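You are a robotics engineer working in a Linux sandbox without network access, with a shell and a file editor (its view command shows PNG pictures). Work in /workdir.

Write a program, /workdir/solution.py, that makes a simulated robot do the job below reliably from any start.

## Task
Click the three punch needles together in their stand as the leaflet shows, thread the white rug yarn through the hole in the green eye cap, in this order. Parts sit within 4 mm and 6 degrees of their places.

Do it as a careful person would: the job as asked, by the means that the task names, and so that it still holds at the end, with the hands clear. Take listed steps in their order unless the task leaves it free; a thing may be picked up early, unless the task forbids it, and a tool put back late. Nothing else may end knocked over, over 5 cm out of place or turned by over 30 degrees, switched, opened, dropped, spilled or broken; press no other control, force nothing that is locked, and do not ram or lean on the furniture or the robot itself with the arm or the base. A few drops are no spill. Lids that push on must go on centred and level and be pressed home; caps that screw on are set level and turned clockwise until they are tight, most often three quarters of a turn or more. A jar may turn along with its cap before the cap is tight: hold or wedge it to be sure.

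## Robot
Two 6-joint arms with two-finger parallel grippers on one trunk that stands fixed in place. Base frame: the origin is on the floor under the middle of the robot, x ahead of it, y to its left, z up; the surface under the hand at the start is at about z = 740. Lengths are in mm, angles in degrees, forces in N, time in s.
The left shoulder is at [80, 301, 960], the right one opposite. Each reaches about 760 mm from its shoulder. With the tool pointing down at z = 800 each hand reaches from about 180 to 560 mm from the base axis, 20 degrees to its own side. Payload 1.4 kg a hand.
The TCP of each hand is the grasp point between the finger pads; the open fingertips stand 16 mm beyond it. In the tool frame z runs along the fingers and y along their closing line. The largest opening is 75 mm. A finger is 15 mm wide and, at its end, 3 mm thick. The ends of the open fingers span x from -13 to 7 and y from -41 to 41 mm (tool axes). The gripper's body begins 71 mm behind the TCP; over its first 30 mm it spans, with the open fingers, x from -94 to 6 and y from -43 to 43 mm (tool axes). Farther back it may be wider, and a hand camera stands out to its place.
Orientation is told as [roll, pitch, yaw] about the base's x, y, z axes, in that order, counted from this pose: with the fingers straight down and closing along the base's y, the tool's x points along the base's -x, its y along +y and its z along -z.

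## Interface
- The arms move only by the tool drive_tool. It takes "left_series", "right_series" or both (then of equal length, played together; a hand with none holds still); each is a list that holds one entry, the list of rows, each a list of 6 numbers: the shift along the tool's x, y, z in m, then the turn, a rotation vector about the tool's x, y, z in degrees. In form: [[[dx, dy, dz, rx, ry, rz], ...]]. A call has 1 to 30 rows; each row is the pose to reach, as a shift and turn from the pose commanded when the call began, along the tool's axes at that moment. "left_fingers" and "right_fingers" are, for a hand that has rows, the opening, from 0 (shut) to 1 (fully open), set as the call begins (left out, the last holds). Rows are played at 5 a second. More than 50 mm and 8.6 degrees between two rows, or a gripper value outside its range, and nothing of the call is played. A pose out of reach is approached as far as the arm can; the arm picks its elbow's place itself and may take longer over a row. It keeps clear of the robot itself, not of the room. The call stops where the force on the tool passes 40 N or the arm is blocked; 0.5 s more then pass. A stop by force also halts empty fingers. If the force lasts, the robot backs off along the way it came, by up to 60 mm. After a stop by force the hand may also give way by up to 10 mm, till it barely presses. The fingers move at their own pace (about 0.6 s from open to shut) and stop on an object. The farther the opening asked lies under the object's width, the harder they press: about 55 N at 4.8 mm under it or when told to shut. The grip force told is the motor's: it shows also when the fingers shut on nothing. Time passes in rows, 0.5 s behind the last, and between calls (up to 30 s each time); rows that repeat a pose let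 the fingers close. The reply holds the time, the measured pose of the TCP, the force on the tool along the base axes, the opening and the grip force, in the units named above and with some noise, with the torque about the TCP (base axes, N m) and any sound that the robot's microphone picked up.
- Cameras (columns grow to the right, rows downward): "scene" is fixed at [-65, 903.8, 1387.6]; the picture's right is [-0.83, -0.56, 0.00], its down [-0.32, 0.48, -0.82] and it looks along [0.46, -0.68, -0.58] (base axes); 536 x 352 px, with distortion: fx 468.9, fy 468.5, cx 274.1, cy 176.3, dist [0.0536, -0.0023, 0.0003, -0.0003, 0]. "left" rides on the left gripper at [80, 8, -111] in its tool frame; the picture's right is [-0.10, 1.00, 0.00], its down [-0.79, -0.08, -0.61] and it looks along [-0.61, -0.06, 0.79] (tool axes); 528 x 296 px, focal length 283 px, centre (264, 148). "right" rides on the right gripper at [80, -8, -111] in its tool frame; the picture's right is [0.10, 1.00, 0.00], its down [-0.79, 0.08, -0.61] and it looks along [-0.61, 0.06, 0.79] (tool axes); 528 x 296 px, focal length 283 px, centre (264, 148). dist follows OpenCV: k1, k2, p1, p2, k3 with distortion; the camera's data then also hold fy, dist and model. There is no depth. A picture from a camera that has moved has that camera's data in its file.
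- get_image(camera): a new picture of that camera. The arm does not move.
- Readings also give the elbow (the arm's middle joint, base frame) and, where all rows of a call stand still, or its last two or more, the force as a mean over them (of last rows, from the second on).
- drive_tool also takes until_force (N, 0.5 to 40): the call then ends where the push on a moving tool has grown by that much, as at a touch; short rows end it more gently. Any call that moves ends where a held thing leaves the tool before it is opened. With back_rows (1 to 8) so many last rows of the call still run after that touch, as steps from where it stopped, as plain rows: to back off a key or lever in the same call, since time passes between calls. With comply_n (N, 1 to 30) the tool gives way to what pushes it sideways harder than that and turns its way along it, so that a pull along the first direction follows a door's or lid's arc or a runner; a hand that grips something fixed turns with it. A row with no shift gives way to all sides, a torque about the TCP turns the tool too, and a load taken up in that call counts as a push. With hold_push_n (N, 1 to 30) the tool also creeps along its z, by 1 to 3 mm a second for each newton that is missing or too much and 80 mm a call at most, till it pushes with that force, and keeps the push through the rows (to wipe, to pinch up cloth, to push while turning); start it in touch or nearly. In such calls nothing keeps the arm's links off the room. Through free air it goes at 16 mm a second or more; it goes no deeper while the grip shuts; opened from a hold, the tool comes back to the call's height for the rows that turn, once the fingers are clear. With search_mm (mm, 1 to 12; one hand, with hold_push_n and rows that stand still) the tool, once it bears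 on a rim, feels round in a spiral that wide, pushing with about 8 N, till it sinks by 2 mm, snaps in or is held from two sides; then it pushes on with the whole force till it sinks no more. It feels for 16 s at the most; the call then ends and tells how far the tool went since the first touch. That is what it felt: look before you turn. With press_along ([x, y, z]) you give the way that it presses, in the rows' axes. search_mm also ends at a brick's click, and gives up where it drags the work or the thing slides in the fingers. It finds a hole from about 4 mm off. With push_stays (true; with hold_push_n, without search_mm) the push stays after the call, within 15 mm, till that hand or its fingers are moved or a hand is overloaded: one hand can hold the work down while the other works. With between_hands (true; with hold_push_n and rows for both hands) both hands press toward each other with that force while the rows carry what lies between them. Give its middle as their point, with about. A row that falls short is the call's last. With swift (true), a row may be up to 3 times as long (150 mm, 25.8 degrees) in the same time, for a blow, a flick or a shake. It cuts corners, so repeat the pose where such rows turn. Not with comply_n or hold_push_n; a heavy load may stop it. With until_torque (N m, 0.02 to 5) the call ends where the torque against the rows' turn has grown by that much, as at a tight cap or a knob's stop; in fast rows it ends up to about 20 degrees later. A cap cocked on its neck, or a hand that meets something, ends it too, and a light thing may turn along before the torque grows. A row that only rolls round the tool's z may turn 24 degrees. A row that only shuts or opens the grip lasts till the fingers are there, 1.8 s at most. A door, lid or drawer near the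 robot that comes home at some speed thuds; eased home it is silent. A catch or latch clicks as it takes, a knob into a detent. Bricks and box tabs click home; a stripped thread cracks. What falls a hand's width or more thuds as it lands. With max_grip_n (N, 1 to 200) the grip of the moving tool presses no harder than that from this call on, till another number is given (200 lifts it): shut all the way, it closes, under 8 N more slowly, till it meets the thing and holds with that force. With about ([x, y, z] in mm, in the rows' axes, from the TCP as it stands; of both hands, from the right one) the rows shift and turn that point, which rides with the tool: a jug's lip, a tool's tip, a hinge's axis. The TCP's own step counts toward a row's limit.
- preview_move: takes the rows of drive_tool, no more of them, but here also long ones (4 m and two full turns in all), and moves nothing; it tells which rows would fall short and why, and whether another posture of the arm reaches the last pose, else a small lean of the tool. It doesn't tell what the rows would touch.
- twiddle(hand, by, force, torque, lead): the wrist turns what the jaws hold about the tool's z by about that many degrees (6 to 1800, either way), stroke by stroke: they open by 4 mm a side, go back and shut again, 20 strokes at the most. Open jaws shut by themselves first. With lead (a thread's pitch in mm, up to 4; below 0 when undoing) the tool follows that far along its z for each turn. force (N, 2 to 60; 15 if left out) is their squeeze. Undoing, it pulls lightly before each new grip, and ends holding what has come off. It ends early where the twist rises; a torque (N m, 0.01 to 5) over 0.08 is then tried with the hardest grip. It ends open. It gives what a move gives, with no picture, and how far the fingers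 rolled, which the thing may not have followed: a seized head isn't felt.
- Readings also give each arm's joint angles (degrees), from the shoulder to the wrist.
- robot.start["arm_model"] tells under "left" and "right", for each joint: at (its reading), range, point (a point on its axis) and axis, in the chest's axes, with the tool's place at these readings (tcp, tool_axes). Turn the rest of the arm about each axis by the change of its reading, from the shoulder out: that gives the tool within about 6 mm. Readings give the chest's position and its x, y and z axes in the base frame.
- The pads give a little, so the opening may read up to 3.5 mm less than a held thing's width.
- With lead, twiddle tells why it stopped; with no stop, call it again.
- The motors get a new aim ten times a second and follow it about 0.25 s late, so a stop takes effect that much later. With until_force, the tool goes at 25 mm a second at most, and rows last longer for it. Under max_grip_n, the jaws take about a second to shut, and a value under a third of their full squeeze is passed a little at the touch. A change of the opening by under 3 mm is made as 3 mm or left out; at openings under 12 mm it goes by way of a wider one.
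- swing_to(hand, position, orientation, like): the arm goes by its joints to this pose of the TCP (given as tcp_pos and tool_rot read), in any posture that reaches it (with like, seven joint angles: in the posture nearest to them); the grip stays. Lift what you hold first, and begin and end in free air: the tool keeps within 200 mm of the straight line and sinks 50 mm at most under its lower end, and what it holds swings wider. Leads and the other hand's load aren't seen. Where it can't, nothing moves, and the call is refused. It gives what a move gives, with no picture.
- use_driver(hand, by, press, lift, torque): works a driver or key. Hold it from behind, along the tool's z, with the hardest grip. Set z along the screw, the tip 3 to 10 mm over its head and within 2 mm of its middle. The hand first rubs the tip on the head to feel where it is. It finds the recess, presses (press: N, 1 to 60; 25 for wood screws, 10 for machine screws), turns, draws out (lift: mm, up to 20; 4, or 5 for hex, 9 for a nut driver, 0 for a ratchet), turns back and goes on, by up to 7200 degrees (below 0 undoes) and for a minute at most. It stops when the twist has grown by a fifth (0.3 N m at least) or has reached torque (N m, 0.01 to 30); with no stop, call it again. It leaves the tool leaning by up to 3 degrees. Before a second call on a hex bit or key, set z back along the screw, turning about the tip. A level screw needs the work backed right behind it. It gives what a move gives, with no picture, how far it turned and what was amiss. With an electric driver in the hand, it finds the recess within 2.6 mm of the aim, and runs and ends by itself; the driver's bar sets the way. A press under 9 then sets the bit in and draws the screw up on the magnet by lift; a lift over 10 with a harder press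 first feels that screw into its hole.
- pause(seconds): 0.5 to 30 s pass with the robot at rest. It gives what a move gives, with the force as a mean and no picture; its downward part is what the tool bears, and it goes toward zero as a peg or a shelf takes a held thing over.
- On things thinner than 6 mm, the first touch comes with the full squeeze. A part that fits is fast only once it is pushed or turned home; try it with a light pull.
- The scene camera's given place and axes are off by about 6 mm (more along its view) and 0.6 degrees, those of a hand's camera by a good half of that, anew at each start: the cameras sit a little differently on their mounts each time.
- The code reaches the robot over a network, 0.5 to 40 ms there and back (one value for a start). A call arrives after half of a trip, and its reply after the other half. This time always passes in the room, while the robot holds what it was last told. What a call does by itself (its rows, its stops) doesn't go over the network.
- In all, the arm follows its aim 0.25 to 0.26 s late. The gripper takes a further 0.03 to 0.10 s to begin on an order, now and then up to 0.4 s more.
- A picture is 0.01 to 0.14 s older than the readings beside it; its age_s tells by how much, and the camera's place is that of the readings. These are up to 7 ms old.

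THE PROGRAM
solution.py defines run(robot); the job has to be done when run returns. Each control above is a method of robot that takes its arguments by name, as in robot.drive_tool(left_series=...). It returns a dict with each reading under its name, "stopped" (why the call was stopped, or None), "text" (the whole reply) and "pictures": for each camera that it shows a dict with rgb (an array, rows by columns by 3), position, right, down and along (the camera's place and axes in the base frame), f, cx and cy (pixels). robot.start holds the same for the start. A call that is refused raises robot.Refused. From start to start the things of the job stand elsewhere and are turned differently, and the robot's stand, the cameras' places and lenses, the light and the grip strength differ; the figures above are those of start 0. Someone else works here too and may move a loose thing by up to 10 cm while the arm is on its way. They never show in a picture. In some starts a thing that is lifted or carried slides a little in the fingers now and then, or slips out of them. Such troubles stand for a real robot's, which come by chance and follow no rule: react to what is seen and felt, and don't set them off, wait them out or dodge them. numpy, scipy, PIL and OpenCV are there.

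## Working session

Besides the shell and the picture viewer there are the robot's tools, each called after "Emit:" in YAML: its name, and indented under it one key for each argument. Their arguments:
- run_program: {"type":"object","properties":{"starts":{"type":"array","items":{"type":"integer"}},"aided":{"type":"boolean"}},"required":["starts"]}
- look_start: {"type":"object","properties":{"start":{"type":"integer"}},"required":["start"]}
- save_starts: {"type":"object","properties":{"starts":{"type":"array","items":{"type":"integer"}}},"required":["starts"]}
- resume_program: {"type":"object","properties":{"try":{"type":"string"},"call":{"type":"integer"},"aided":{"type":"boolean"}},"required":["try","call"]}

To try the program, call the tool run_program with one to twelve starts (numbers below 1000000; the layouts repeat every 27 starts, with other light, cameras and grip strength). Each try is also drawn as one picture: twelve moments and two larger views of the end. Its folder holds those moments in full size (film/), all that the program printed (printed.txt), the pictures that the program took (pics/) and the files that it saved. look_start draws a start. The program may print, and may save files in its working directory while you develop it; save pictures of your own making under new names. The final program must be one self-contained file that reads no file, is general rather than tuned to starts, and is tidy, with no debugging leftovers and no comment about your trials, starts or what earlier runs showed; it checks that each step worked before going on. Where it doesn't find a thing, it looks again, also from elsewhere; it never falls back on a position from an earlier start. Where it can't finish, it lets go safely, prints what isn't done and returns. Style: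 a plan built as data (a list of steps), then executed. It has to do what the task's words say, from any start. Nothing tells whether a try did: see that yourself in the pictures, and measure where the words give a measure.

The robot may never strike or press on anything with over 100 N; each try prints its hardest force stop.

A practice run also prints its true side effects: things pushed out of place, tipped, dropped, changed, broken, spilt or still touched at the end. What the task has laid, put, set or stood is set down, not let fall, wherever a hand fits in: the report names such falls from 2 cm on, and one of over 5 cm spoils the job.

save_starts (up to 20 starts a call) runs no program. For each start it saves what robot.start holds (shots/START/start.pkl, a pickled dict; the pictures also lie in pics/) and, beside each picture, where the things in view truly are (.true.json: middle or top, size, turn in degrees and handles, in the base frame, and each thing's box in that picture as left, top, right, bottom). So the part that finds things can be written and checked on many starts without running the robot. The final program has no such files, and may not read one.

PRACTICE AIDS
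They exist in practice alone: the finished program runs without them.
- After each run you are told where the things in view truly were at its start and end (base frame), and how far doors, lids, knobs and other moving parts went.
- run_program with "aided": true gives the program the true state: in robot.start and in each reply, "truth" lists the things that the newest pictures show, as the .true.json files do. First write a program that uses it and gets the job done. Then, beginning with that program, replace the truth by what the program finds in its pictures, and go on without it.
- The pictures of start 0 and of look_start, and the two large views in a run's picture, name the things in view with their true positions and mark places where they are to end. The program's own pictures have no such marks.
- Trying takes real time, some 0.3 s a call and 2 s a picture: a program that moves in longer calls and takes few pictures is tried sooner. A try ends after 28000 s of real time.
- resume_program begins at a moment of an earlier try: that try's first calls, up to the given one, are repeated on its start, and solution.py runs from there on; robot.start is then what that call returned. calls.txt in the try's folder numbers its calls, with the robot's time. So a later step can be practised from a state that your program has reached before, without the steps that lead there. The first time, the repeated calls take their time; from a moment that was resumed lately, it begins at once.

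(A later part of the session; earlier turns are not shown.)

```bash
cd /workdir && cat src/p6_arm.py src/p7_cell.py
```

```text
# ---------------------------------------------------------------- moving an arm

DEAD_BAND = np.array([0.25, 0.85, 0.48, 0.46, 0.39, 0.39])  # degrees by which friction holds a joint off its aim
PLAY = np.array([0.19, 0.06, 0.02, 0.04, 0.08, 0.08])  # degrees of slack behind the motor
SCATTER = np.array([0.12, 0.2, 0.15, 0.18, 0.12, 0.12])  # degrees by which a short step of a joint misses
STRICT, LAX = np.array([1, 1, 0.6, 0.7, 0.7, 0.5]), np.array([1, 1, 1, 0.1, 0.1, 0.1])  # weights on shift and turn
STIFFNESS = np.radians([75.0, 75, 75, 15, 11, 11])  # N m for each degree
FULL_GAP = 75.0


class Trouble(Exception):
    """A step did not work out; undone names what has to be done over because of that."""

    def __init__(self, words, undone=None):
        super().__init__(words)
        self.undone = undone


class Arm:
    """Drives one arm along true paths, making up for the friction and slack of its joints."""

    def __init__(self, robot, hand, belief):
        self.robot, self.hand, self.belief = robot, hand, belief
        self.slack, self.snaps, self.bumps, self.grip = np.zeros(6), 0, [], None
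        self.read(robot.start)
        self.aim = self.motor.copy()
        self.opening = self.gap

    def read(self, reply):
        def reading(name):
            return reply[f"{self.hand}_{name}"]

        self.told = pose(told_rotation(reading("tool_rot")), reading("tcp_pos"))
        self.motor = np.delete(reading("joint angles"), 2)
        self.sharpen(self.told)
        self.gap = reading("finger_gap")
        self.force = np.array(reply.get(f"{self.hand}_mean force") or reading("ft_force"))
        self.torque = np.array(reading("ft_torque"))
        self.text = reply["text"]
        self.snaps += "snap" in str(reply.get("heard"))

    def sharpen(self, told):
        """A told pose gives the joint angles more finely than their own readings."""
        exact = solve_joints(self.hand, told)
        if np.all(np.abs(exact - self.motor) < 0.6):
            self.motor = exact

    @property
    def q(self):
        return self.motor - self.slack

    @property
    def tool(self):
        return self.belief.tool(self.hand, self.q)

    def joints_for(self, T, near=None):
        """Joint angles that put the true tool at poses T; NaN where there are none."""
        q = np.broadcast_to(self.q if near is None else near, T.shape[:-2] + (6,))
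        for _ in range(4):
            found = solve_joints(self.hand, T @ inverse(self.belief.tool(self.hand, q)) @ forward(self.hand, q))
            q = np.where(np.isnan(found), q, found)
        return found

    def send(self, aims, **options):
        """Play joint aims as rows, with more between those that lie too far apart."""
        aims = np.vstack([self.aim, aims])
        steps = offset_of(forward(self.hand, aims[:-1]), forward(self.hand, aims[1:]))
        counts = 1 + np.maximum(norm(steps[:, :3]) / 44, norm(steps[:, 3:]) / 7.6).astype(int)
        aims = np.vstack([np.linspace(a, b, count + 1)[1:] for a, b, count in zip(aims, aims[1:], counts)])
        for rows in np.split(aims, range(30, len(aims), 30)):
            before = self.motor
            moves = offset_of(forward(self.hand, self.aim), forward(self.hand, rows)) * [1e-3, 1e-3, 1e-3, 1, 1, 1]
            reply = self.robot.drive_tool(**{f"{self.hand}_series": [moves.tolist()]}, **options)
            self.read(reply)
            self.slack = np.clip(self.slack + self.motor - before, -PLAY, PLAY)
            self.belief.travel(self.hand, np.abs(self.motor - before).sum())
            self.aim = rows[-1].copy()
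            if reply["stopped"] or "out of reach" in self.text:
                self.aim = self.motor.copy()
                self.bumps.append(self.tool)
                raise Trouble(f"the {self.hand} arm stopped short")

    def follow(self, path, free=True, **options):
        """Take the joints through a path, a row for each of its points; free says that it ends in free air."""
        for begin in range(0, len(path), 29):
            lead = np.clip(self.aim - self.q, -DEAD_BAND - PLAY, DEAD_BAND + PLAY)
            turning, run, aims = self.q, np.zeros(6), []
            for q in path[begin:begin + 29]:
                step = np.where(np.abs(q - turning) > 0.03, q - turning, 0)
                lead = np.where(step != 0, np.sign(step) * (DEAD_BAND + PLAY), lead)
                run = np.where(step * run < 0, step, run + step)
                turning = turning + step
                aims.append(turning + lead)
            self.send(np.array(aims + aims[-1:]), **options)
            self.slack = np.where(np.abs(run) > 0.6, np.sign(run) * PLAY, self.slack)
            if begin + 29 >= len(path):
                self.come_to_rest()
            if free and norm(self.force) < 8:
                off = self.motor + (np.abs(run) > 0.6) * np.sign(run) * DEAD_BAND - self.aim
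                usual = np.where(np.abs(run) > 0.6, 0.3, DEAD_BAND + 0.3)
                self.aim += off - np.clip(off, -usual, usual)

    def paced(self, path, pace):
        """Rows along a finely divided joint path, easing in and out; pace is the longest step in mm."""
        tools = forward(self.hand, path)
        steps = offset_of(tools[:-1], tools[1:])
        effort = np.max([norm(steps[:, :3]) / pace, norm(steps[:, 3:]) / min(5.8, 0.4 * pace),
                         np.abs(np.diff(path, axis=0)).max(-1) / 8], 0)
        done = np.concatenate([[0], np.cumsum(effort + 1e-9)])
        count = int(done[-1] + 1.5) + 1
        speed = np.minimum(1, np.minimum(np.arange(count) + 0.8, np.arange(count)[::-1] + 0.8) / 2)
        marks = np.cumsum(speed) / speed.sum() * done[-1]
        return np.column_stack([np.interp(marks, done, angles) for angles in path.T])

    def swing(self, stations, pace=32.0):
        """Go by the joints through the given postures."""
        rows, last = [], self.q
        for q in stations:
            rows.append(self.paced(np.linspace(last, q, 24), pace))
            last = q
        self.follow(np.vstack(rows))

    def slide(self, *goals, pace=12.0, **options):
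        """Take the tool along straight lines through true poses."""
        rows, last = [], self.tool
        for goal in goals:
            path = self.joints_for(blend(last, goal, np.linspace(0, 1, 16)))
            if not joint_room(path[1:]).min() > -1.5:
                raise Trouble(f"the {self.hand} arm cannot reach along that line")
            rows.append(self.paced(path, pace))
            last = goal
        self.follow(np.vstack(rows), **options)

    def miss(self, goal, point):
        """The shift of a point of the tool and the turn, in base axes, that are still missing to a true pose."""
        return np.concatenate([carry(goal, point) - carry(self.tool, point), turn_of(rot(goal) @ rot(self.tool).T)])

    def rates(self, point):
        """Shift of a point of the tool (mm) and turn (degrees) in base axes for a degree of each joint."""
        J = jacobian(self.hand, self.q)
        lever = spin(rot(self.tool), point)
        return np.vstack([np.radians(1000 * J[:3] + np.cross(J[3:].T, lever).T), J[3:]])

    def creep(self, goal, point=(0, 0, 0), weights=STRICT, rows=1):
        """One short step toward a true pose, by as few joints as will do, since each one that moves adds scatter."""
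        J, miss = self.rates(point) * weights[:, None], self.miss(goal, point) * weights
        used = np.array(list(itertools.product((0, 1), repeat=6)))
        steps = np.linalg.pinv(J * used[:, None]) @ miss * used
        step = steps[np.argmin(norm(steps @ J.T - miss) ** 2 + used @ (SCATTER * norm(J.T)) ** 2)]
        way, lead = np.sign(step), self.aim - self.motor
        lead = np.where(way * lead > 0.6 * DEAD_BAND, lead, way * DEAD_BAND)
        taut = np.where(step != 0, self.q + way * PLAY + lead, self.aim)
        if step.any():
            self.send(np.linspace(taut + step, taut, rows)[::-1])

    def settle(self, goal, point=(0, 0, 0), within=0.6, weights=STRICT, give=0.0):
        """Creep on until a point of the tool is where a true pose has it; each try is content with a little less.

        Where the tool bears on something, the pose rises by up to give.
        """
        for allowed in within + 0.07 * np.arange(16):
            if norm(self.miss(goal, point) * weights * [1, 1, 1, 0.6, 0.6, 0.6]) < allowed:
                break
            if give > 0 and self.force[2] > 6:
                goal, give = shifted(goal, 1.2 * UP), give - 1.2
            self.creep(goal, point, weights)
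            if norm(self.force) > 12 and norm(self.miss(goal, point)[:3]) > 2.5:
                self.bumps.append(self.tool)
                raise Trouble(f"something is in the way of the {self.hand} hand")

    def lean(self, force, goal, point):
        """One step toward pressing straight down with a force at a point of the tool, which keeps the goal's attitude."""
        J = self.rates(point)
        torque = np.degrees(J[:3].T @ np.clip(self.force - force * UP, -5, 5)) / 1000
        upright = np.linalg.solve(J, self.miss(goal, point) * [0.3, 0.3, 0, 0.5, 0.5, 0.5])
        aims = np.linspace(self.aim, self.aim + 0.7 * torque / STIFFNESS + upright, 4)
        self.send(aims[[1, 2, 3, 3, 3, 3]])

    def hold_still(self, rows=3, **options):
        self.send(np.tile(self.aim, (rows, 1)), **options)

    def come_to_rest(self):
        """A stretched arm goes on swaying after a move."""
        for _ in range(4 if self.q[2] < 48 else 0):
            before = self.motor
            self.hold_still(2)
            if np.abs(self.motor - before).max() < 0.4:
                break

    def set_fingers(self, opening, **options):
        self.opening = opening
        self.hold_still(1, **{f"{self.hand}_fingers": float(np.clip(opening / FULL_GAP, 0, 1))}, **options)
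# ---------------------------------------------------------------- the work place: arms, cameras and what is known

PARK = np.array([-55.0, -10, 110, 70, 90, 0])
UNSURVEYED = [Box(at(700, 200, TABLE), np.array([1100, 1600, 170])),
              Box(pose(about(1, -54), [740, 200, 873]), np.array([440, 800, 60])),
              Box(at(900, 200, 880), np.array([300, 800, 280]))]


class Cell:
    def __init__(self, robot):
        self.robot = robot
        first = {name: Picture(data, name) for name, data in robot.start["pictures"].items()}
        self.belief = Belief(first["scene"].told, {})
        self.arms = {hand: Arm(robot, hand, self.belief) for hand in HANDS}
        self.told_mounts = {hand: inverse(self.arms[hand].told) @ first[hand].told for hand in HANDS}
        self.belief.mounts.update(self.told_mounts)
        self.furniture = {"unsurveyed": UNSURVEYED}
        self.last_seen, self.span, self.border, self.stand_misses = {}, None, 0.0, 0
        self.yarn = self.yarn_hand = self.pinch = self.yarn_way = self.far_end = None
        self.rng = np.random.default_rng(0)

    @property
    def postures(self):
        return {hand: arm.q for hand, arm in self.arms.items()}

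    def known(self):
        return [name for name in THINGS if name in self.belief.frames]

    def place(self, name):
        return self.belief.place(name, self.postures)

    def parent(self, name):
        return self.belief.frames[name][0]

    def held_by(self, hand):
        return [name for name in self.known() if self.parent(name) == hand]

    def borne_by(self, name):
        return [other for other in self.known() if self.parent(other) == name]

    def forget(self, name):
        """Give up a part's place, and the places of those on it."""
        for other in self.borne_by(name):
            self.forget(other)
        self.last_seen[name] = pos(self.place(name))
        del self.belief.frames[name]

    def thing(self, name):
        """A thing with those of its features that the parts put together leave in sight."""
        thing = THINGS[name]
        if name == "stand":
            filled = [PARTS[point].colour for point in self.borne_by(name)]
            return replace(thing, drums=[drum for drum in thing.drums if not drum.bare or drum.colour not in filled])
        if thing.kind == "point" and self.place(name)[2, 2] > 0.9:
            stub = [Drum(thing.colour, 7, 17, 3, slants=(0, 36), bare=True)]
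            drums = [replace(drum, slants=(40, 180)) for drum in thing.drums] + [Drum(thing.colour, 7, 7, 7.4, "disc", slants=(0, 40))]
            return replace(thing, drums=[] if self.borne_by(name) else stub if self.parent(name) == "stand" else drums)
        return thing

    def shape(self, name):
        return THINGS[name].shape(self.place(name))

    def shapes(self, skip=()):
        """The things and the furniture, as obstacles."""
        things = [self.shape(name) for name in self.known() if name not in skip]
        return things + [shape for name, shapes in self.furniture.items() if name not in skip for shape in shapes]

    @contextmanager
    def supposing(self, shapes):
        """Count some more shapes as obstacles for a while."""
        self.furniture["supposed"] = shapes
        try:
            yield
        finally:
            del self.furniture["supposed"]

    def screens(self):
        """The furniture that can hide a part from a camera."""
        return self.furniture.get("point block", []) + self.furniture.get("leaflet", [])[:1]

    def arm_shapes(self, hand):
        arm = self.arms[hand]
        return arm_shapes(hand, arm.q, arm.tool, arm.gap)

    def obstacles(self, hand):
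        return self.shapes(self.held_by(hand)) + self.arm_shapes(OTHER[hand])

    def hand_balls(self, hand):
        """The gripper and what it holds."""
        balls = [gripper_balls(hand, self.arms[hand].gap)]
        balls += [part_balls(THINGS[name], self.belief.relative(name)) for name in self.held_by(hand)]
        return np.vstack(balls)

    def arm_balls(self, hand, q, balls):
        """Centres and radii of the balls of a hand and its arm."""
        links, radii = link_balls(hand, q)
        return np.concatenate([carry(self.belief.tool(hand, q), balls[:, :3]), links], -2), np.append(balls[:, 3], radii)

    def rooms(self, hand, q, obstacles, balls, reach):
        """How far each ball of the hand and the arm stays from the table, the trunk and the obstacles."""
        points, radii = self.arm_balls(hand, q, balls)
        rooms = np.minimum(clearance(points, radii, obstacles, reach), points[..., 2] - radii - TABLE)
        rooms[..., -1] = np.minimum(rooms[..., -1], 2 * body_room(hand, q, balls))
        return rooms

    def room(self, hand, q, obstacles, balls=None, reach=40.0):
        return self.rooms(hand, q, obstacles, self.hand_balls(hand) if balls is None else balls, reach).min(-1)

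    def route(self, hand, goal, margin=22.0):
        """Postures that lead an arm to goal by straight joint moves, or None."""
        arm, obstacles, balls = self.arms[hand], self.obstacles(hand), self.hand_balls(hand)
        ends = np.array([arm.q, goal])
        tight = self.room(hand, ends, obstacles, balls)

        def free(a, b):
            way = np.linspace(a, b, 4 + int(np.abs(a - b) @ [0.5, 0.5, 0.4, 0.25, 0.2, 0.1]))
            gone = np.abs(way[:, None] - ends) @ [1, 1, 0.8, 0.5, 0.4, 0.2]
            needed = np.minimum(margin, (np.minimum(0.8 * tight, tight) - 0.5 + 0.7 * gone).min(-1))
            return np.all(self.room(hand, way, obstacles, balls, margin + 1) >= needed)

        if free(*ends):
            return [goal]
        tools = self.belief.tool(hand, ends)
        lifts = self.rng.uniform([-120, -60, 30], [30, 60, 220], (30, 1, 3))
        mixed = ends[0] + self.rng.uniform(-0.1, 1.1, (120, 6)) * (ends[1] - ends[0])
        extra = np.vstack([arm.joints_for(shifted(tools, lifts)).reshape(-1, 6),
                           mixed + self.rng.normal([0, -20, 0, 5, 0, 0], [8, 18, 20, 20, 12, 10], (120, 6))])
        extra = extra[joint_room(extra) > 2]
        nodes = np.vstack([ends, extra[self.room(hand, extra, obstacles, balls, margin + 6) > margin + 5]])
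        costs, checked = norm((nodes[:, None] - nodes) * [1, 1, 1, 0.7, 0.6, 0.4]) + 8, set()
        for _ in range(150):
            previous = dijkstra(costs, indices=0, return_predecessors=True)[1]
            if previous[1] < 0:
                break
            chain = [1]
            while chain[0] != 0:
                chain.insert(0, previous[chain[0]])
            for a, b in zip(chain, chain[1:]):
                if (a, b) not in checked and not free(nodes[a], nodes[b]):
                    costs[a, b] = costs[b, a] = 0
                    break
                checked.add((a, b))
            else:
                return list(nodes[chain[1:]])
        return None

    def go(self, hand, goal, pace=32.0):
        """Take an arm to a posture round everything that is known."""
        if joint_room(goal) < -1.5:
            raise Trouble(f"the {hand} arm cannot reach there")
        if np.abs(goal - self.arms[hand].q).max() < 0.5:
            return
        stations = self.route(hand, goal) or self.route(hand, goal, 10.0)
        if stations is None:
            raise Trouble(f"no free way for the {hand} arm")
        self.arms[hand].swing(stations, pace)

    def park(self, hand):
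        if np.abs(self.arms[hand].q - PARK).max() > 3:
            self.go(hand, PARK)

    def snap(self, camera):
        picture = Picture(self.robot.get_image(camera=camera)["pictures"][camera], camera)
        if camera in HANDS:
            self.arms[camera].sharpen(picture.told @ inverse(self.told_mounts[camera]))
            picture.gap = self.arms[camera].gap
        picture.postures = self.postures
        self.situate(picture)
        return picture

    def situate(self, picture):
        picture.place = self.belief.camera(picture)
        if picture.camera in HANDS:
            picture.screens = gripper_screens(self.belief.mounts[picture.camera], picture.gap)

    def viewpoints(self, hand, targets, distances, slants, count, obstacles, margin=25.0):
        """Random free postures in which a hand's camera has a target in the clear upper middle of its view."""
        draw = self.rng.uniform
        slant = np.radians(draw(*slants, count))[:, None]
        ways = heading(draw(0, 360, count)) * np.sin(slant) - UP * np.cos(slant)
        aims = np.atleast_2d(targets)[self.rng.integers(len(np.atleast_2d(targets)), size=count)]
        cameras = pose(frame_along(ways) @ about(2, draw(0, 360, count)) @ about(0, -11),
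                       aims - ways * np.exp(draw(*np.log(distances), count))[:, None])
        tools = cameras @ inverse(self.belief.mounts[hand])
        q = self.arms[hand].joints_for(tools[joint_room(solve_joints(hand, tools)) > 0][:4000])
        q = q[joint_room(q) > 6]
        q = q[self.room(hand, q, obstacles, reach=margin + 1) > margin]
        return q, self.belief.tool(hand, q) @ self.belief.mounts[hand]

    def check_stand(self, misses=2):
        if self.stand_misses >= misses:
            raise Trouble("the stand is not where it was", "stand")

    def best_view(self, target, slants, hands, rate, keep_off=()):
        """The hand and posture that best show a spot from close by along a free line of sight, or None."""
        offers = []
        for hand in hands:
            obstacles = self.shapes() if len(hands) > 1 else self.obstacles(hand)
            q, cameras = self.viewpoints(hand, target, (115, 430), slants, 30000, obstacles, 20.0)
            apart = clearance(*self.arm_balls(hand, q, self.hand_balls(hand)), keep_off, 43).min(-1) > 42
            q, cameras = q[apart], cameras[apart]
            sights, distances = unit(target - pos(cameras)), norm(target - pos(cameras))
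            lines = target - sights[:, None] * np.geomspace(35, 170, 12)[:, None]
            scores = np.clip(clearance(lines, 0, obstacles, 15).min(-1) / 12, 0.01, 1) * rate(sights) / distances
            scores *= np.minimum(joint_room(q) / 14, 1) / (1 + norm(q - self.arms[hand].q) / 500)
            offers += [(scores[k], hand, q[k]) for k in np.argsort(-scores)[:1]]
        return max(offers, key=lambda offer: offer[0])[1:] if offers else None

    def view(self, target, slants, hands=HANDS, rate=lambda sights: 1):
        """Look at a spot; rate weighs the lines of sight. With both hands to choose from, the other one is parked."""
        best = self.best_view(target, slants, hands, rate) or self.best_view(target, (0, 80), hands, rate)
        if best is None:
            raise Trouble("no camera can be brought near")
        hand, q = best
        if len(hands) > 1:
            self.park(OTHER[hand])
        self.go(hand, q)
        return self.look(hand)

    def sight(self, picture, name, doubt, shapes, tipped=0):
        """Look for a thing's outline in a picture near where it is believed to be."""
        thing, guess = self.thing(name), self.belief.place(name, picture.postures) @ nudge([0, 0, 0, 0, tipped, 0])
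        blur = 2.5 * math.sqrt(np.trace(doubt[:3, :3]) / 2) * picture.f[0] / norm(picture.local(pos(guess)))
        if blur > 6:
            guess = rough_fit(picture, guess, thing.drums, min(1.2 * blur, 24))
        width = np.clip(2 + blur, 3, 6)
        floor = np.diag(np.square([0.7, 0.7, 0.7, 0.7, 0.7, 0.7]))
        place, (edges,) = fit_outline(lambda place, span: [thing.trace(picture, place, span, shapes)], guess,
                                      np.linalg.inv(3 * doubt + floor), (width, max(width / 2, 2.5), 2))
        return Sighting(edges, place)

    def sightings(self, picture, names=None):
        """What a picture confirms of the known things, and which it should show but does not."""
        known = self.known()
        places = {name: self.belief.place(name, picture.postures) for name in known}
        names = [name for name in names or known if self.thing(name).drums
                 and picture.shows(carry(places[name], THINGS[name].middles()), -15).any()
                 and norm(picture.local(pos(places[name]))) < 650]
        found, missed, other_hand = {}, [], OTHER[picture.camera]
        fixed = self.screens() + arm_shapes(
            other_hand, picture.postures[other_hand], self.belief.place(other_hand, picture.postures), self.arms[other_hand].gap)
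        for name, doubt in self.belief.doubts(picture, names).items():
            shapes = [THINGS[other].shape(places[other]) for other in known if other != name]
            tips = (0, -14, 14) if self.parent(name) in HANDS and doubt[4, 4] > 36 else (0,)
            sighting = max((self.sight(picture, name, doubt, shapes + fixed, tipped) for tipped in tips),
                           key=lambda seen: seen.hits)
            r = sighting.residuals(inverse(picture.place) @ places[name])
            surprise = r @ np.linalg.solve(sighting.root @ doubt @ sighting.root.T + np.eye(6), r)
            if sighting.hits >= max(10, 0.45 * sighting.looked) and surprise < 40:
                found[name] = sighting
            elif sighting.looked >= 20:
                missed.append(name)
        return found, missed

    def look(self, hand, new_hold=False):
        """Take a picture and learn from it; it keeps the names of what it found and missed.

        What the hand itself holds always looks the same to it, so that counts only once for each hold.
        """
        picture = self.snap(hand)
        picture.found, picture.missed = self.sightings(picture)
        if news := {name: seen for name, seen in picture.found.items() if new_hold or self.parent(name) != hand}:
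            self.belief.absorb([(picture, news)], rounds=3)
        if any(self.parent(name) not in (None, *HANDS) or name == "stand" for name in picture.found):
            self.stand_misses = 0
        elif "stand" in picture.missed:
            self.stand_misses += 1
        return picture
```

```bash
cd /workdir && cat src/p2_room.py src/p4_things.py && sed -n 1,110p src/p3_sight.py
```

```text
# ---------------------------------------------------------------- clearance

@dataclass
class Box:
    place: np.ndarray
    size: np.ndarray

    def distance(self, points):
        d = np.abs((points - pos(self.place)) @ rot(self.place)) - np.asarray(self.size) / 2
        return norm(np.maximum(d, 0)) + np.minimum(d.max(-1), 0)

    def bounds(self):
        return pos(self.place), norm(np.asarray(self.size)) / 2

    def hides(self, eyes, points):
        """Whether it stands between each of some eyes and each of some points."""
        eyes, points = carry(inverse(self.place), eyes)[:, None], carry(inverse(self.place), points)
        near, far = ((side * self.size - eyes) / (points - eyes + 1e-9) for side in (-0.5, 0.5))
        return np.minimum(near, far).max(-1) < np.minimum(np.maximum(near, far).min(-1), 1)


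@dataclass
class Rod:
    start: np.ndarray
    end: np.ndarray
    radius: float

    def distance(self, points):
        along = self.end - self.start
        t = np.clip((points - self.start) @ along / max(along @ along, 1e-9), 0, 1)
        return norm(points - self.start - t[..., None] * along) - self.radius

    def bounds(self):
        return (self.start + self.end) / 2, norm(self.end - self.start) / 2 + self.radius


@dataclass
class Lathe:
    """A stack of cylinders (low, high, radius) about the z of its place."""
    place: np.ndarray
    stages: np.ndarray

    def distance(self, points):
        local = (points - pos(self.place)) @ rot(self.place)
        low, high, radius = self.stages.T
        out = np.hypot(local[..., :1], local[..., 1:2]) - radius
        along = np.maximum(low - local[..., 2:], local[..., 2:] - high)
        return (np.hypot(np.maximum(out, 0), np.maximum(along, 0)) + np.minimum(np.maximum(out, along), 0)).min(-1)

    def bounds(self):
        return pos(self.place), math.hypot(np.abs(self.stages[:, :2]).max(), self.stages[:, 2].max())


FINGER_SECTIONS = (  # z, least and greatest x, thickness
    (15.2, -8.3, 5.8, 2.6), (9, -12.5, 6.3, 3.4), (1, -18, 6.8, 4.4), (-7, -23, 7.3, 5.4), (-15, -28, 7.6, 6.5),
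    (-26, -36, 7.6, 11.3), (-40, -46, 7.6, 17.3), (-52, -66, 7.6, 22), (-62, -94, 7.6, 23))


def gripper_balls(hand, gap):
    """Balls (x, y, z, radius) that outline the gripper in its tool frame."""
    balls = []
    for z, back, front, thick in FINGER_SECTIONS:
        for x in np.linspace(back, front, 2 + int((front - back) / (10 if z > -20 else 20))):
            balls += [(x, s * (gap / 2 + y), z, 0) for s in (-1, 1) for y in (0, thick)]
    for x, y in itertools.product((-82, -57, -31, -6), (-31, -10, 10, 31)):
        balls += [(x, y, -74, 13), (x, y, -88, 13)]
    balls += [(-44, 0, z, 31) for z in (-115, -145, -175)]
    balls += [(x, 8 * SIDE[hand], -115, 7) for x in (0, 20, 40, 60)]
    balls += [(88, 8 * SIDE[hand], -121, 22)]
    return np.array(balls, float)


def link_balls(hand, q):
    """Centres and radii of balls that outline the arm's links, from the wrist to the shoulder."""
    shoulder, elbow, pitch, wrist, link, _ = arm_chain(hand, q)
    centres = [wrist + spin(link, [x, 0, 0]) for x in (45.0, 75.0)] + [wrist, (wrist + pitch) / 2, pitch]
    centres += [pitch + f * (elbow - pitch) for f in (0.2, 0.4, 0.6, 0.8, 1)]
    centres += [shoulder + f * (elbow - shoulder) for f in (0.75, 0.5)]
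    return np.stack(centres, -2), np.array([42.0, 42, 38, 38, 46, 42, 42, 44, 50, 60, 45, 45])


def arm_shapes(hand, q, tool, gap):
    """An arm as an obstacle to the other one."""
    shoulder, elbow, pitch, wrist, link, _ = arm_chain(hand, q)
    camera = carry(tool, [88, 8 * SIDE[hand], -121])
    return [Rod(shoulder, elbow, 55), Rod(elbow, pitch, 56), Rod(pitch, wrist, 46),
            Rod(wrist, wrist + spin(link, [70.0, 0, 0]), 46), Rod(wrist, carry(tool, [-44, 0, -120]), 33),
            Rod(carry(tool, [-20, 0, -115]), camera, 8), Rod(camera, camera, 22)] + finger_boxes(tool, gap)


def finger_boxes(tool, gap):
    boxes = [Box(tool @ at(-44, 0, -80), np.array([100, max(86, gap + 46), 38]))]
    for (z0, *_), (z1, back, front, thick) in zip(FINGER_SECTIONS, FINGER_SECTIONS[1:]):
        size = np.array([front - back, gap + 2 * thick, z0 - z1])
        boxes.append(Box(tool @ at((back + front) / 2, 0, (z0 + z1) / 2), size))
    return boxes


TRUNK = [Box(at(z=817), np.array([320.0, 870, 66])), *(Rod(arm_base(hand) - 120 * UP, arm_base(hand), 50) for hand in HANDS)]


def clearance(points, radii, obstacles, reach=60.0):
    """Distance of each ball to the obstacles, up to reach."""
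    flat = points.reshape(-1, 3)
    room, sizes = np.full(len(flat), float(reach)), np.resize(radii, len(flat))
    squares = np.sum(flat**2, -1)
    for shape in obstacles:
        centre, size = shape.bounds()
        near = squares - 2 * flat @ centre + centre @ centre < (size + reach + sizes) ** 2
        if near.any():
            room[near] = np.minimum(room[near], shape.distance(flat[near]) - sizes[near])
    return room.reshape(points.shape[:-1])


def body_room(hand, q, balls):
    """How far an arm with these balls at its hand stays from the robot's trunk and its own upper arm."""
    shoulder, elbow, *_, tool = arm_chain(hand, q)
    links, radii = link_balls(hand, q)
    balls = balls[(balls[:, 3] > 0) | (np.arange(len(balls)) % 5 == 0)]
    points, radii = np.concatenate([carry(tool, balls[:, :3]), links[..., :-2, :]], -2), np.append(balls[:, 3], radii[:-2])
    way, along = (points - shoulder[..., None, :])[..., :-6, :], unit(elbow - shoulder)[..., None, :]
    beside = norm(way - np.clip(np.sum(way * along, -1, keepdims=True), 0, UPPER_ARM) * along) - radii[:-6] - 55
    return np.minimum(clearance(points, radii, TRUNK, 30).min(-1), beside.min(-1))
# ---------------------------------------------------------------- the things of the job

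STAND_SIZE = np.array([240.0, 90.0, 46.0])
STAND_TOP = TABLE + STAND_SIZE[2]
BLOCK_SIZE = np.array([160.0, 48.0, 40.0])
HOLES = {"red": (-75.0, 8.0), "blue": (0.0, 8.0), "green": (75.0, 8.0)}
NEEDLE = {"red": 27.0, "blue": 31.0, "green": 34.0}
KINDS = ("point", "handle", "cap")
EYE_CENTRE, EYE_RADIUS = 13.0, 5.5
EYED = "green cap"


@dataclass
class Thing:
    """A rigid thing: what the cameras look for and the room it takes; its z is up when assembled."""
    name: str
    kind: str
    colour: str
    drums: list
    stages: np.ndarray = None

    def shape(self, place):
        if self.stages is None:
            return Box(place @ at(z=-STAND_SIZE[2] / 2), STAND_SIZE)
        return Lathe(place, self.stages)

    def middles(self):
        return np.array([(*drum.at, (drum.low + drum.high) / 2) for drum in self.drums])

    def trace(self, picture, place, span, shapes=()):
        own = [] if self.stages is None else [Lathe(place, self.stages + [0.4, -0.4, -0.8])]
        return Edges(picture, place, self.drums, span, [*shapes, *own])

    def lowest(self, place):
        """The height of its lowest point."""
        rise = place[..., 2, 2, None]
        low, high, radius = self.stages.T
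        return place[..., 2, 3] + (np.minimum(low * rise, high * rise) - radius * np.sqrt(1.000001 - rise**2)).min(-1)


def make_part(kind, colour):
    if kind == "point":
        tip = -7 - NEEDLE[colour]
        drums = [Drum(colour, -6.8, 6.8, 7.6), Drum("grey", tip + 2, -8, 1.5, "rod"), Drum("grey", 8, 16, 3, "rod")]
        stages = [(tip, -7, 1.5), (-7, 7, 8), (7, 17, 3)]
    elif kind == "handle":
        drums = [Drum(colour, -6.5, 9.5, 9.8, "band"), Drum(colour, -36.5, -32.3, 14.4, "band", slants=(48, 180))]
        stages = [(-45, -40, 7), (-40, -36.5, 11), (-36.5, -32.3, 14.4), (-32.3, -26, 11), (-26, -6.5, 8.6),
                  (-6.5, 9.5, 9.8), (9.5, 31, 8.4), (31, 38, 11.5), (38, 45, 5)]
    else:
        drums = [Drum(colour, -6.2, 6.2, 12.1, bevel=1)]
        stages = [(-6.5, 6.5, 12), (6.5, 19.5, 1.5)]
    return Thing(f"{colour} {kind}", kind, colour, drums, np.array(stages, float))


PARTS = {part.name: part for part in (make_part(kind, colour) for kind in KINDS for colour in COLOURS)}
STAND = Thing("stand", "stand", "", [Drum(colour, 0, 0, radius, "disc", HOLES[colour], bare=bare) for colour in COLOURS
                                     for radius, bare in ((18, False), (9, True))])
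THINGS = {"stand": STAND, **PARTS}


def part_balls(part, place):
    """Balls that cover a part."""
    balls = []
    for low, high, radius in part.stages:
        inset = min(radius, (high - low) / 2)
        for z in np.linspace(low + inset, high - inset, 1 + int((high - low) / 7)):
            if radius < 1.6 * inset:
                balls.append((0, 0, z, radius))
            else:
                balls += [(*heading(a)[:2] * (radius - inset), z, inset) for a in range(0, 360, 45)]
    balls = np.array(balls, float)
    return np.column_stack([carry(place, balls[:, :3]), balls[:, 3]])


def eye_roll(picture, place, colour):
    """The roll that turns a cap's x along the hole of its eye; unlike yarn, the ring ends before the cap's rim."""
    rgb = cv2.GaussianBlur(picture.rgb, (0, 0), 0.5)
    steel = np.clip(1.2 - 2.2 * (rgb.max(-1) - rgb.min(-1)) / (rgb.max(-1) + 25), 0, 1) - picture.likeness(colour)
    ring = EYE_CENTRE * UP + EYE_RADIUS * heading(np.arange(-50.0, 231, 10))[:, [2, 0, 1]]
    ends = np.array([(0, y, EYE_CENTRE - 3) for y in both_ways(8.3, 9.4, 10.5)])
    rolls, shifts = np.arange(-90.0, 90, 1.5), np.array(list(itertools.product(np.linspace(-1.2, 1.2, 5), repeat=2)))
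    scores = sum(weight * lookup(steel, picture.project(carry(rolled(place, rolls), points)) + shifts[:, None, None]).mean(-1)
                 for points, weight in ((ring, 1), (ring + [2.6, 0, 0], -0.25), (ring - [2.6, 0, 0], -0.25), (ends, -0.4)))
    return rolls[ndimage.gaussian_filter1d(scores.max(0), 2, mode="wrap").argmax()]
# ---------------------------------------------------------------- pictures and outlines

COLOURS = ("red", "blue", "green")
TINT_MIX = {"red": (1, -1.75, 0.75), "green": (-0.7, 1, -0.3), "blue": (-0.74, -0.26, 1),
            "grey": (-1, 0, 1), "black": (-1, -0.3, 0.5)}
TINT_LEVEL = {"red": 0.30, "green": 0.16, "blue": 0.22}
GLOSS = 160  # what is brighter than this owes it to white gloss
EDGE_NOISE, EDGE_SHIFT, EDGE_SWELL = 0.45, 0.12, 0.35


def tint(rgb, colour):
    """How far a pixel departs from wood toward a colour; linear in the pixel."""
    return rgb @ np.array(TINT_MIX[colour], np.float32)


def lookup(image, pixels):
    """Values of an image at fractional pixels."""
    flat = np.asarray(pixels, np.float32).reshape(-1, 2)
    padded = np.zeros((-(-len(flat) // 256) * 256, 2), np.float32)
    padded[:len(flat)] = flat
    values = cv2.remap(image, padded.reshape(-1, 256, 2), None, cv2.INTER_LINEAR, borderMode=cv2.BORDER_REPLICATE)
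    return values.reshape((len(padded),) + image.shape[2:])[:len(flat)].reshape(np.shape(pixels)[:-1] + image.shape[2:])


class Picture:
    """One camera picture with its lens; camera axes are right, down, along."""

    def __init__(self, data, camera):
        self.camera = camera
        self.rgb = np.asarray(data["rgb"], np.float32)
        self.f = np.array([data["f"], data.get("fy", data["f"])], float)
        self.centre = np.array([data["cx"], data["cy"]], float) - 0.5
        if "dist" in data:
            K = np.array([[self.f[0], 0, self.centre[0]], [0, self.f[1], self.centre[1]], [0, 0, 1]])
            self.rgb = cv2.undistort(self.rgb, K, np.array(data["dist"], float))
        u, _, vt = np.linalg.svd(np.column_stack([data["right"], data["down"], data["along"]]))
        self.told = pose(u @ vt, data["position"])
        self.place = self.told
        self.size = np.array(self.rgb.shape[1::-1])
        self.postures, self.gap, self.screens, self.maps = {}, 0.0, [], {}
        self.found, self.missed = {}, []

    def pixel(self, points):
        """Pixels of points in the camera's frame."""
        return points[..., :2] / np.maximum(points[..., 2:], 1.0) * self.f + self.centre

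    def local(self, points):
        return (points - pos(self.place)) @ rot(self.place)

    def project(self, points):
        return self.pixel(self.local(points))

    def ray(self, pixels):
        """Unit directions in the base frame."""
        xy = (np.asarray(pixels, float) - self.centre) / self.f
        return unit(np.concatenate([xy, np.ones_like(xy[..., :1])], -1)) @ rot(self.place).T

    def on_level(self, pixels, height):
        d, eye = self.ray(pixels), pos(self.place)
        return eye + d * ((height - eye[2]) / np.minimum(d[..., 2], -1e-3))[..., None]

    def shows(self, points, margin=2.0):
        """Which points are in the picture and not behind the camera's own gripper."""
        points = self.local(points)
        uv = self.pixel(points)
        seen = (points[..., 2] > 20) & (uv > margin).all(-1) & (uv < self.size - 1 - margin).all(-1)
        for planes in self.screens:
            seen &= ~behind(planes, points)
        return seen

    def likeness(self, colour):
        """For each pixel, from 0 to 1, how much it looks like a colour."""
        if colour not in self.maps:
            rgb = cv2.GaussianBlur(self.rgb, (0, 0), 0.6)
            bright = np.minimum(rgb.max(-1), GLOSS if colour in COLOURS else 255) + 25
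            share = tint(rgb, colour) / bright
            if colour == "grey":
                around = cv2.medianBlur(np.clip(-255 * share, 25, 255).astype(np.uint8), 21) / np.float32(255)
                value = 1.25 * (1 - (rgb.max(-1) - rgb.min(-1)) / bright / around)
            elif colour == "black":
                value = (150 - bright) / 50
            else:
                if colour == "red":
                    share = np.minimum(share, 1.5 * (rgb[..., 0] - rgb[..., 2]) / bright)
                value = share / TINT_LEVEL[colour] / 2
            self.maps[colour] = np.clip(value, 0, 1).astype(np.float32)
        return self.maps[colour]

    def sample(self, colour, points):
        return lookup(self.likeness(colour), self.project(points))

    def blobs(self, colour):
        """Centre and area of each patch of a colour."""
        mask = cv2.morphologyEx((self.likeness(colour) > 0.5).astype(np.uint8), cv2.MORPH_CLOSE, np.ones((3, 3)))
        count, _, stats, centres = cv2.connectedComponentsWithStats(mask)
        return [(centres[i], stats[i, 4]) for i in range(1, count) if stats[i, 4] >= 8]


def behind(planes, points):
    """Whether the lines from the origin to the points pass through a convex body."""
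    rate = points @ planes[:, :3].T
    limit = -planes[:, 3] / np.where(np.abs(rate) < 1e-9, 1e-9, rate)
    return np.where(rate < 0, limit, 0).max(-1) < np.minimum(np.where(rate >= 0, limit, 1).min(-1), 1)


def gripper_screens(mount, gap):
    """The fingers and their rail as convex bodies in the frame of their camera."""
    finger = np.array([(6.5, 0, 16), (-9, 0, 16), (6.5, 3.2, 16), (-9, 3.2, 16), (-43, 0, -35), (8, 0, -48),
                       (8, 21.5, -48), (-50, 18, -42), (-94, 0, -63), (-94, 23, -63), (8, 0, -63), (8, 23, -63)])
    bodies = [(finger + [0, gap / 2 - 0.3, 0]) * [1, side, 1] for side in (-1, 1)]
```

```bash
cd /workdir && sed -n 110,135p src/p3_sight.py && cat src/pa_steps.py
```

```text
    bodies = [(finger + [0, gap / 2 - 0.3, 0]) * [1, side, 1] for side in (-1, 1)]
    bodies.append(np.array(list(itertools.product((-94, 9), (-max(44, gap / 2 + 24), max(44, gap / 2 + 24)), (-57, -95)))))
    return [np.unique(ConvexHull(carry(inverse(mount), body)).equations.round(5), axis=0) for body in bodies]


def hidden_by(shapes, eye, points):
    """Which points have one of the shapes between them and the eye."""
    hidden = np.zeros(len(points), bool)
    if len(points):
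        way = unit(eye - points)
        samples = points[:, None] + way[:, None] * np.geomspace(2, 220, 26)[:, None]
        for shape in shapes:
            centre, size = shape.bounds()
            along = np.maximum(np.sum((centre - points) * way, -1), 0)
            near = norm(points + along[:, None] * way - centre) < size
            if near.any():
                hidden[near] |= shape.distance(samples[near]).min(-1) < -0.4
    return hidden


@dataclass
class Drum:
    """A coloured cylinder about a thing's z: solid, a band, a rod or a flat disc."""
    colour: str
    low: float
    high: float
# ---------------------------------------------------------------- taking, seating and clicking a part

PRESS_FORCES = (5, 9, 12, 15, 17, 19, 21, 24, 27, 30, 30)
EASY_ENOUGH = 0.22
SLIDING = (3.5, 0.1, 3.5, 0.3, 9, 0)  # mm and degrees by which a part may shift in the fingers


def read_eye(cell, name):
    """Look at a cap from above and turn its frame along the hole of its eye."""
    target = carry(cell.place(name), EYE_CENTRE * UP)
    picture = cell.view(target, (0, 40), rate=lambda sights: 1 / (1 + (angle_between(sights, -UP) / 12) ** 2))
    if name not in picture.found:
        return False
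    cell.belief.roll(name, eye_roll(picture, cell.place(name), PARTS[name].colour))
    return True


def seen_in_place(cell, name):
    """Whether a part shows where it is believed to be, from any of a few sides."""
    target, rate = carry(cell.place(name), cell.thing(name).middles().mean(0)), lambda sights: 1
    slants = (0, 45) if cell.parent(name) is None else (0, 30) if PARTS[name].kind == "point" else (48, 70)
    for _ in range(4):
        picture = cell.view(target, slants, rate=rate)
        if name in picture.found:
            return True
        rate = from_elsewhere(picture, target)
    return False


def check_place(cell, name):
    """Make sure by sight that a part is where it should be, and else give up its place."""
    if not seen_in_place(cell, name):
        cell.check_stand(2 if cell.parent(name) else math.inf)
        cell.forget(name)
        raise Trouble(f"the {name} is not where it should be", name)


def close_on(cell, name, grasp):
    """Come down round a part, looking at it on the way, and shut the fingers on it."""
    hand, arm, grip, hold = grasp.hand, cell.arms[grasp.hand], grasp.grip, hold_for(grasp.grip, grasp.pitch)

    def target(height):
        return shifted(as_gripped(cell.place(name), grip, grasp.roll) @ inverse(hold), height * UP)

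    for checked in (False, True):
        cell.park(OTHER[hand])
        arm.set_fingers(grip.opening)
        cell.go(hand, arm.joints_for(target(HOVER)))
        missed = name in cell.look(hand).missed
        if checked or not (cell.stand_misses if cell.parent(name) else missed):
            break
        check_place(cell, name)
    arm.slide(target(10))
    cell.look(hand)
    arm.slide(target(1), free=False)
    arm.settle(target(0), grip.pad, 1.0, give=3.5)
    arm.grip = grip
    arm.set_fingers(0)
    arm.hold_still(2)
    if not -3.5 < arm.gap - grip.width < 1.5 + abs(grip.skew) / 3:
        arm.bumps.append(arm.tool)
        raise Trouble(f"the fingers did not shut on the {name}")


def let_go(cell, hand, opening):
    """Open a hand and lift it clear."""
    arm = cell.arms[hand]
    arm.set_fingers(opening)
    arm.slide(shifted(arm.tool, HOVER * UP))


def check_hold(cell, name):
    """Make sure that a part is still in the fingers."""
    arm = cell.arms[cell.parent(name)]
    if arm.gap < min(arm.grip.width / 3, arm.grip.width - 4):
        cell.forget(name)
        raise Trouble(f"the {name} slipped out of the fingers")
    cell.belief.loosen(name, (0.25, 0.02, 0.25, 0.05, 0.7, 0))


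def pick(cell, name, grasp):
    arm = cell.arms[grasp.hand]
    close_on(cell, name, grasp)
    hold = inverse(arm.tool) @ as_gripped(cell.place(name), grasp.grip, grasp.roll)
    hold = pose(about(1, math.degrees(math.atan2(hold[0, 2], hold[2, 2]))), pos(hold) * [1, 0, 1])
    cell.belief.put(name, hold, (1, 0.4, 1, 0.7, 3, 0.01), grasp.hand)
    arm.slide(shifted(arm.tool, HOVER * UP))
    check_hold(cell, name)
    cell.look(grasp.hand, new_hold=True)


def sink(arm, target, point, down_to):
    """Lower a point of the tool in short steps to a height over its target; gives the height that it got to."""
    for _ in range(14):
        height = -arm.miss(target(0), point)[2]
        if height < down_to or arm.force[2] > 7:
            break
        arm.creep(target(max(height - 2.5, down_to - 1.2)), point, rows=3)
    return height


def lay_down(cell, name, place):
    """Set a held part down on the table."""
    hand, part = cell.parent(name), PARTS[name]
    arm = cell.arms[hand]

    def target(height):
        return shifted(place @ inverse(cell.belief.relative(name)), height * UP)

    cell.go(hand, arm.joints_for(target(HOVER)))
    check_hold(cell, name)
    cell.look(hand)
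    arm.slide(target(6))
    sink(arm, target, arm.grip.pad, 1.8)
    cell.belief.put(name, *resting(part, place))
    let_go(cell, hand, arm.grip.opening)


def bring_watcher(cell, hand, spot, lowered):
    """Have the other hand's camera look at a spot from the side, clear of a hand on its way down; gives the cameras."""
    arm = cell.arms[hand]
    own = pos(arm.tool @ cell.belief.mounts[hand])
    keep_off = cell.arm_shapes(hand) + arm_shapes(hand, arm.joints_for(lowered), lowered, arm.grip.opening) + [Rod(own, spot, 0)]

    def rate(sights):
        return (0.3 + norm(np.cross(sights, unit(spot - own))) ** 2) * np.minimum(0.4 - sights[:, 2], 1)

    if best := cell.best_view(spot, (35, 80), (OTHER[hand],), rate, keep_off):
        cell.go(*best)
        return [OTHER[hand], hand]
    return [hand]


def seat(cell, name, roll):
    """Lower a held part onto what it belongs on, watched by the other hand's camera, and let go of it."""
    hand, part, support = cell.parent(name), PARTS[name], support_of(name)
    arm, watcher = cell.arms[hand], OTHER[hand]
    scores = seat_options(cell, hand, name, cell.belief.relative(name))
    scores = ndimage.uniform_filter1d(scores, 3, mode="wrap") * (scores > 0)
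    roll = ROLLS[np.argmax(scores * (ROLLS % 180 == roll % 180) if part.kind == "cap" else scores)]
    enter, aim, enough = {"point": (NEEDLE[part.colour], 7, 14), "handle": (10, 2.2, 3.7), "cap": (7, 2.2, 3.7)}[part.kind]

    def target(height):
        return shifted(rolled(seat_of(cell, name), roll) @ inverse(cell.belief.relative(name)), height * UP)

    def mouth():
        return carry(cell.belief.relative(name), [0, 0, part.stages[0, 0]])

    cell.go(hand, arm.joints_for(target(enter + 25)))
    for attempt in range(3):
        check_hold(cell, name)
        cell.look(hand)
        arm.slide(target(enter + 12))
        eyes = bring_watcher(cell, hand, carry(arm.tool, mouth()) - 6 * UP, target(0))
        pictures = [cell.look(eye) for eye in eyes]
        if attempt or not any(name in picture.found for picture in pictures[:1 if name in pictures[0].missed else 2]):
            cell.belief.loosen(name, SLIDING)
            if not any([name in cell.look(eye, new_hold=True).found for eye in eyes]):
                raise Trouble(f"the {name} does not sit in the fingers as it did")
        cell.check_stand()
        for _ in range(2):
            arm.settle(target(enter + 4), mouth(), 0.8)
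            check_hold(cell, name)
            for eye in eyes:
                cell.look(eye)
        arm.settle(target(enter + 3), mouth(), 1.0)
        if part.kind == "point":
            arm.slide(target(enter - 7), free=False, pace=4)
            if -arm.miss(target(enter - 7), mouth())[2] < 4:
                arm.slide(target(8), free=False, pace=6)
        if sink(arm, target, mouth(), aim) < enough:
            break
        arm.slide(target(enter + 15))
    else:
        raise Trouble(f"the {name} does not go on")
    check_hold(cell, name)
    arm.set_fingers(GRIPS[part.kind].opening)
    cell.belief.put(name, seat_on_support(name), (0.5, 0.5, 0.1 if part.kind == "point" else 1, 0.8, 0.8, 0.01), support)
    cell.park(watcher)
    arm.slide(shifted(arm.tool, HOVER * UP))


def make_handy(cell, name, colours):
    """Move a part to a better place while that is possible, if the needles of some colours would bar the way to it."""
    feet = [carry(cell.place("stand"), [*HOLES[colour], 0]) for colour in colours]
    needles = [Rod(foot, foot + 110 * UP, 14) for foot in feet]
    for _ in range(2):
        if name not in cell.known():
            locate(cell, name)
        with cell.supposing(needles):
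            later = max([grasp.score for grasp in pick_grasps(cell, name)], default=0)
        grasps = pick_grasps(cell, name) if later < EASY_ENOUGH else []
        if not grasps or grasps[0].score < 1.5 * later:
            return
        locate(cell, name)
        grasps, table = pick_grasps(cell, name), seat_table(cell, name)
        with cell.supposing(needles):
            rated = relay_places(cell, name, table)
        if grasps and (relay := plan_relay(cell, name, grasps, rated))[0].score > later:
            pick(cell, name, relay[0])
            lay_down(cell, name, relay[1])


def set_in_place(cell, name):
    """Take a part, if need be by way of a better place on the table, and seat it."""
    for relays_left in (2, 1, 0):
        locate(cell, name)
        if PARTS[name].kind == "cap":
            read_eye(cell, name)
        grasps, table = pick_grasps(cell, name), seat_table(cell, name)
        if not grasps:
            raise Trouble(f"no hand can get at the {name}")
        grasp = best_direct(name, grasps, table)
        if grasp.score > EASY_ENOUGH or not relays_left:
            break
        carrier, place = plan_relay(cell, name, grasps, relay_places(cell, name, table))
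        if carrier.score < 1.5 * grasp.score:
            break
        pick(cell, name, carrier)
        lay_down(cell, name, place)
    if grasp.score <= 0:
        raise Trouble(f"no hand can both take and seat the {name}")
    pick(cell, name, grasp)
    seat(cell, name, grasp.roll)
    check_place(cell, name)


def click(cell, name):
    """Press a part home until it is heard to snap in."""
    grasp, grip = plan_press(cell, name), PRESS_GRIPS[PARTS[name].kind]
    arm = cell.arms[grasp.hand]
    close_on(cell, name, grasp)
    rest, goal, snaps = arm.aim.copy(), arm.tool, arm.snaps
    for force in PRESS_FORCES:
        arm.lean(force, goal, grip.pad)
        if arm.snaps > snaps:
            break
    arm.send(np.linspace(arm.aim, rest, 6)[1:])
    let_go(cell, grasp.hand, grip.opening)
    cell.belief.put(name, seat_on_support(name), (0.2, 0.2, 0.2, 0.3, 0.3, 0.01), support_of(name))
    if arm.snaps == snaps:
        check_place(cell, name)
        raise Trouble(f"the {name} did not click")


def eye_error(cell, name):
    """By how many degrees a cap's eye is turned from standing across the stand, as the middle one of three looks."""
    errors = []
    for _ in range(5):
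        if len(errors) < 3 and read_eye(cell, name):
            errors.append(bearing(rot(cell.place(name))[:, 0]) - bearing(rot(cell.place("stand"))[:, 0]))
    if not errors:
        check_place(cell, name)
        raise Trouble(f"the eye of the {name} cannot be made out")
    cell.belief.put(name, seat_on_support(name), (0.2, 0.2, 0.2, 0.3, 0.3, 0.01), support_of(name))
    return wrap(errors[0] + np.median(wrap(np.subtract(errors, errors[0]), 180)), 180)


def square_eye(cell, name):
    """Turn a needle by its cap until the eye stands as the leaflet shows it."""
    grip = PRESS_GRIPS["cap"]
    for allowed in (2.2, 2.2, 2.4, 2.6, 2.8, 3, 3.2, 3.5):
        error = eye_error(cell, name)
        if abs(error) < allowed:
            return
        grasp = plan_press(cell, name)
        arm = cell.arms[grasp.hand]
        close_on(cell, name, grasp)
        pivot = at(*carry(arm.tool, grip.pad))
        turns = np.linspace(0, -np.clip(error, -20, 20), 2 + int(min(abs(error), 20) / 5))[1:]
        for goal in rolled(pivot, turns) @ inverse(pivot) @ arm.tool:
            arm.creep(goal, grip.pad, rows=4)
        let_go(cell, grasp.hand, grip.opening)
    raise Trouble(f"the eye of the {name} does not come square")
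```

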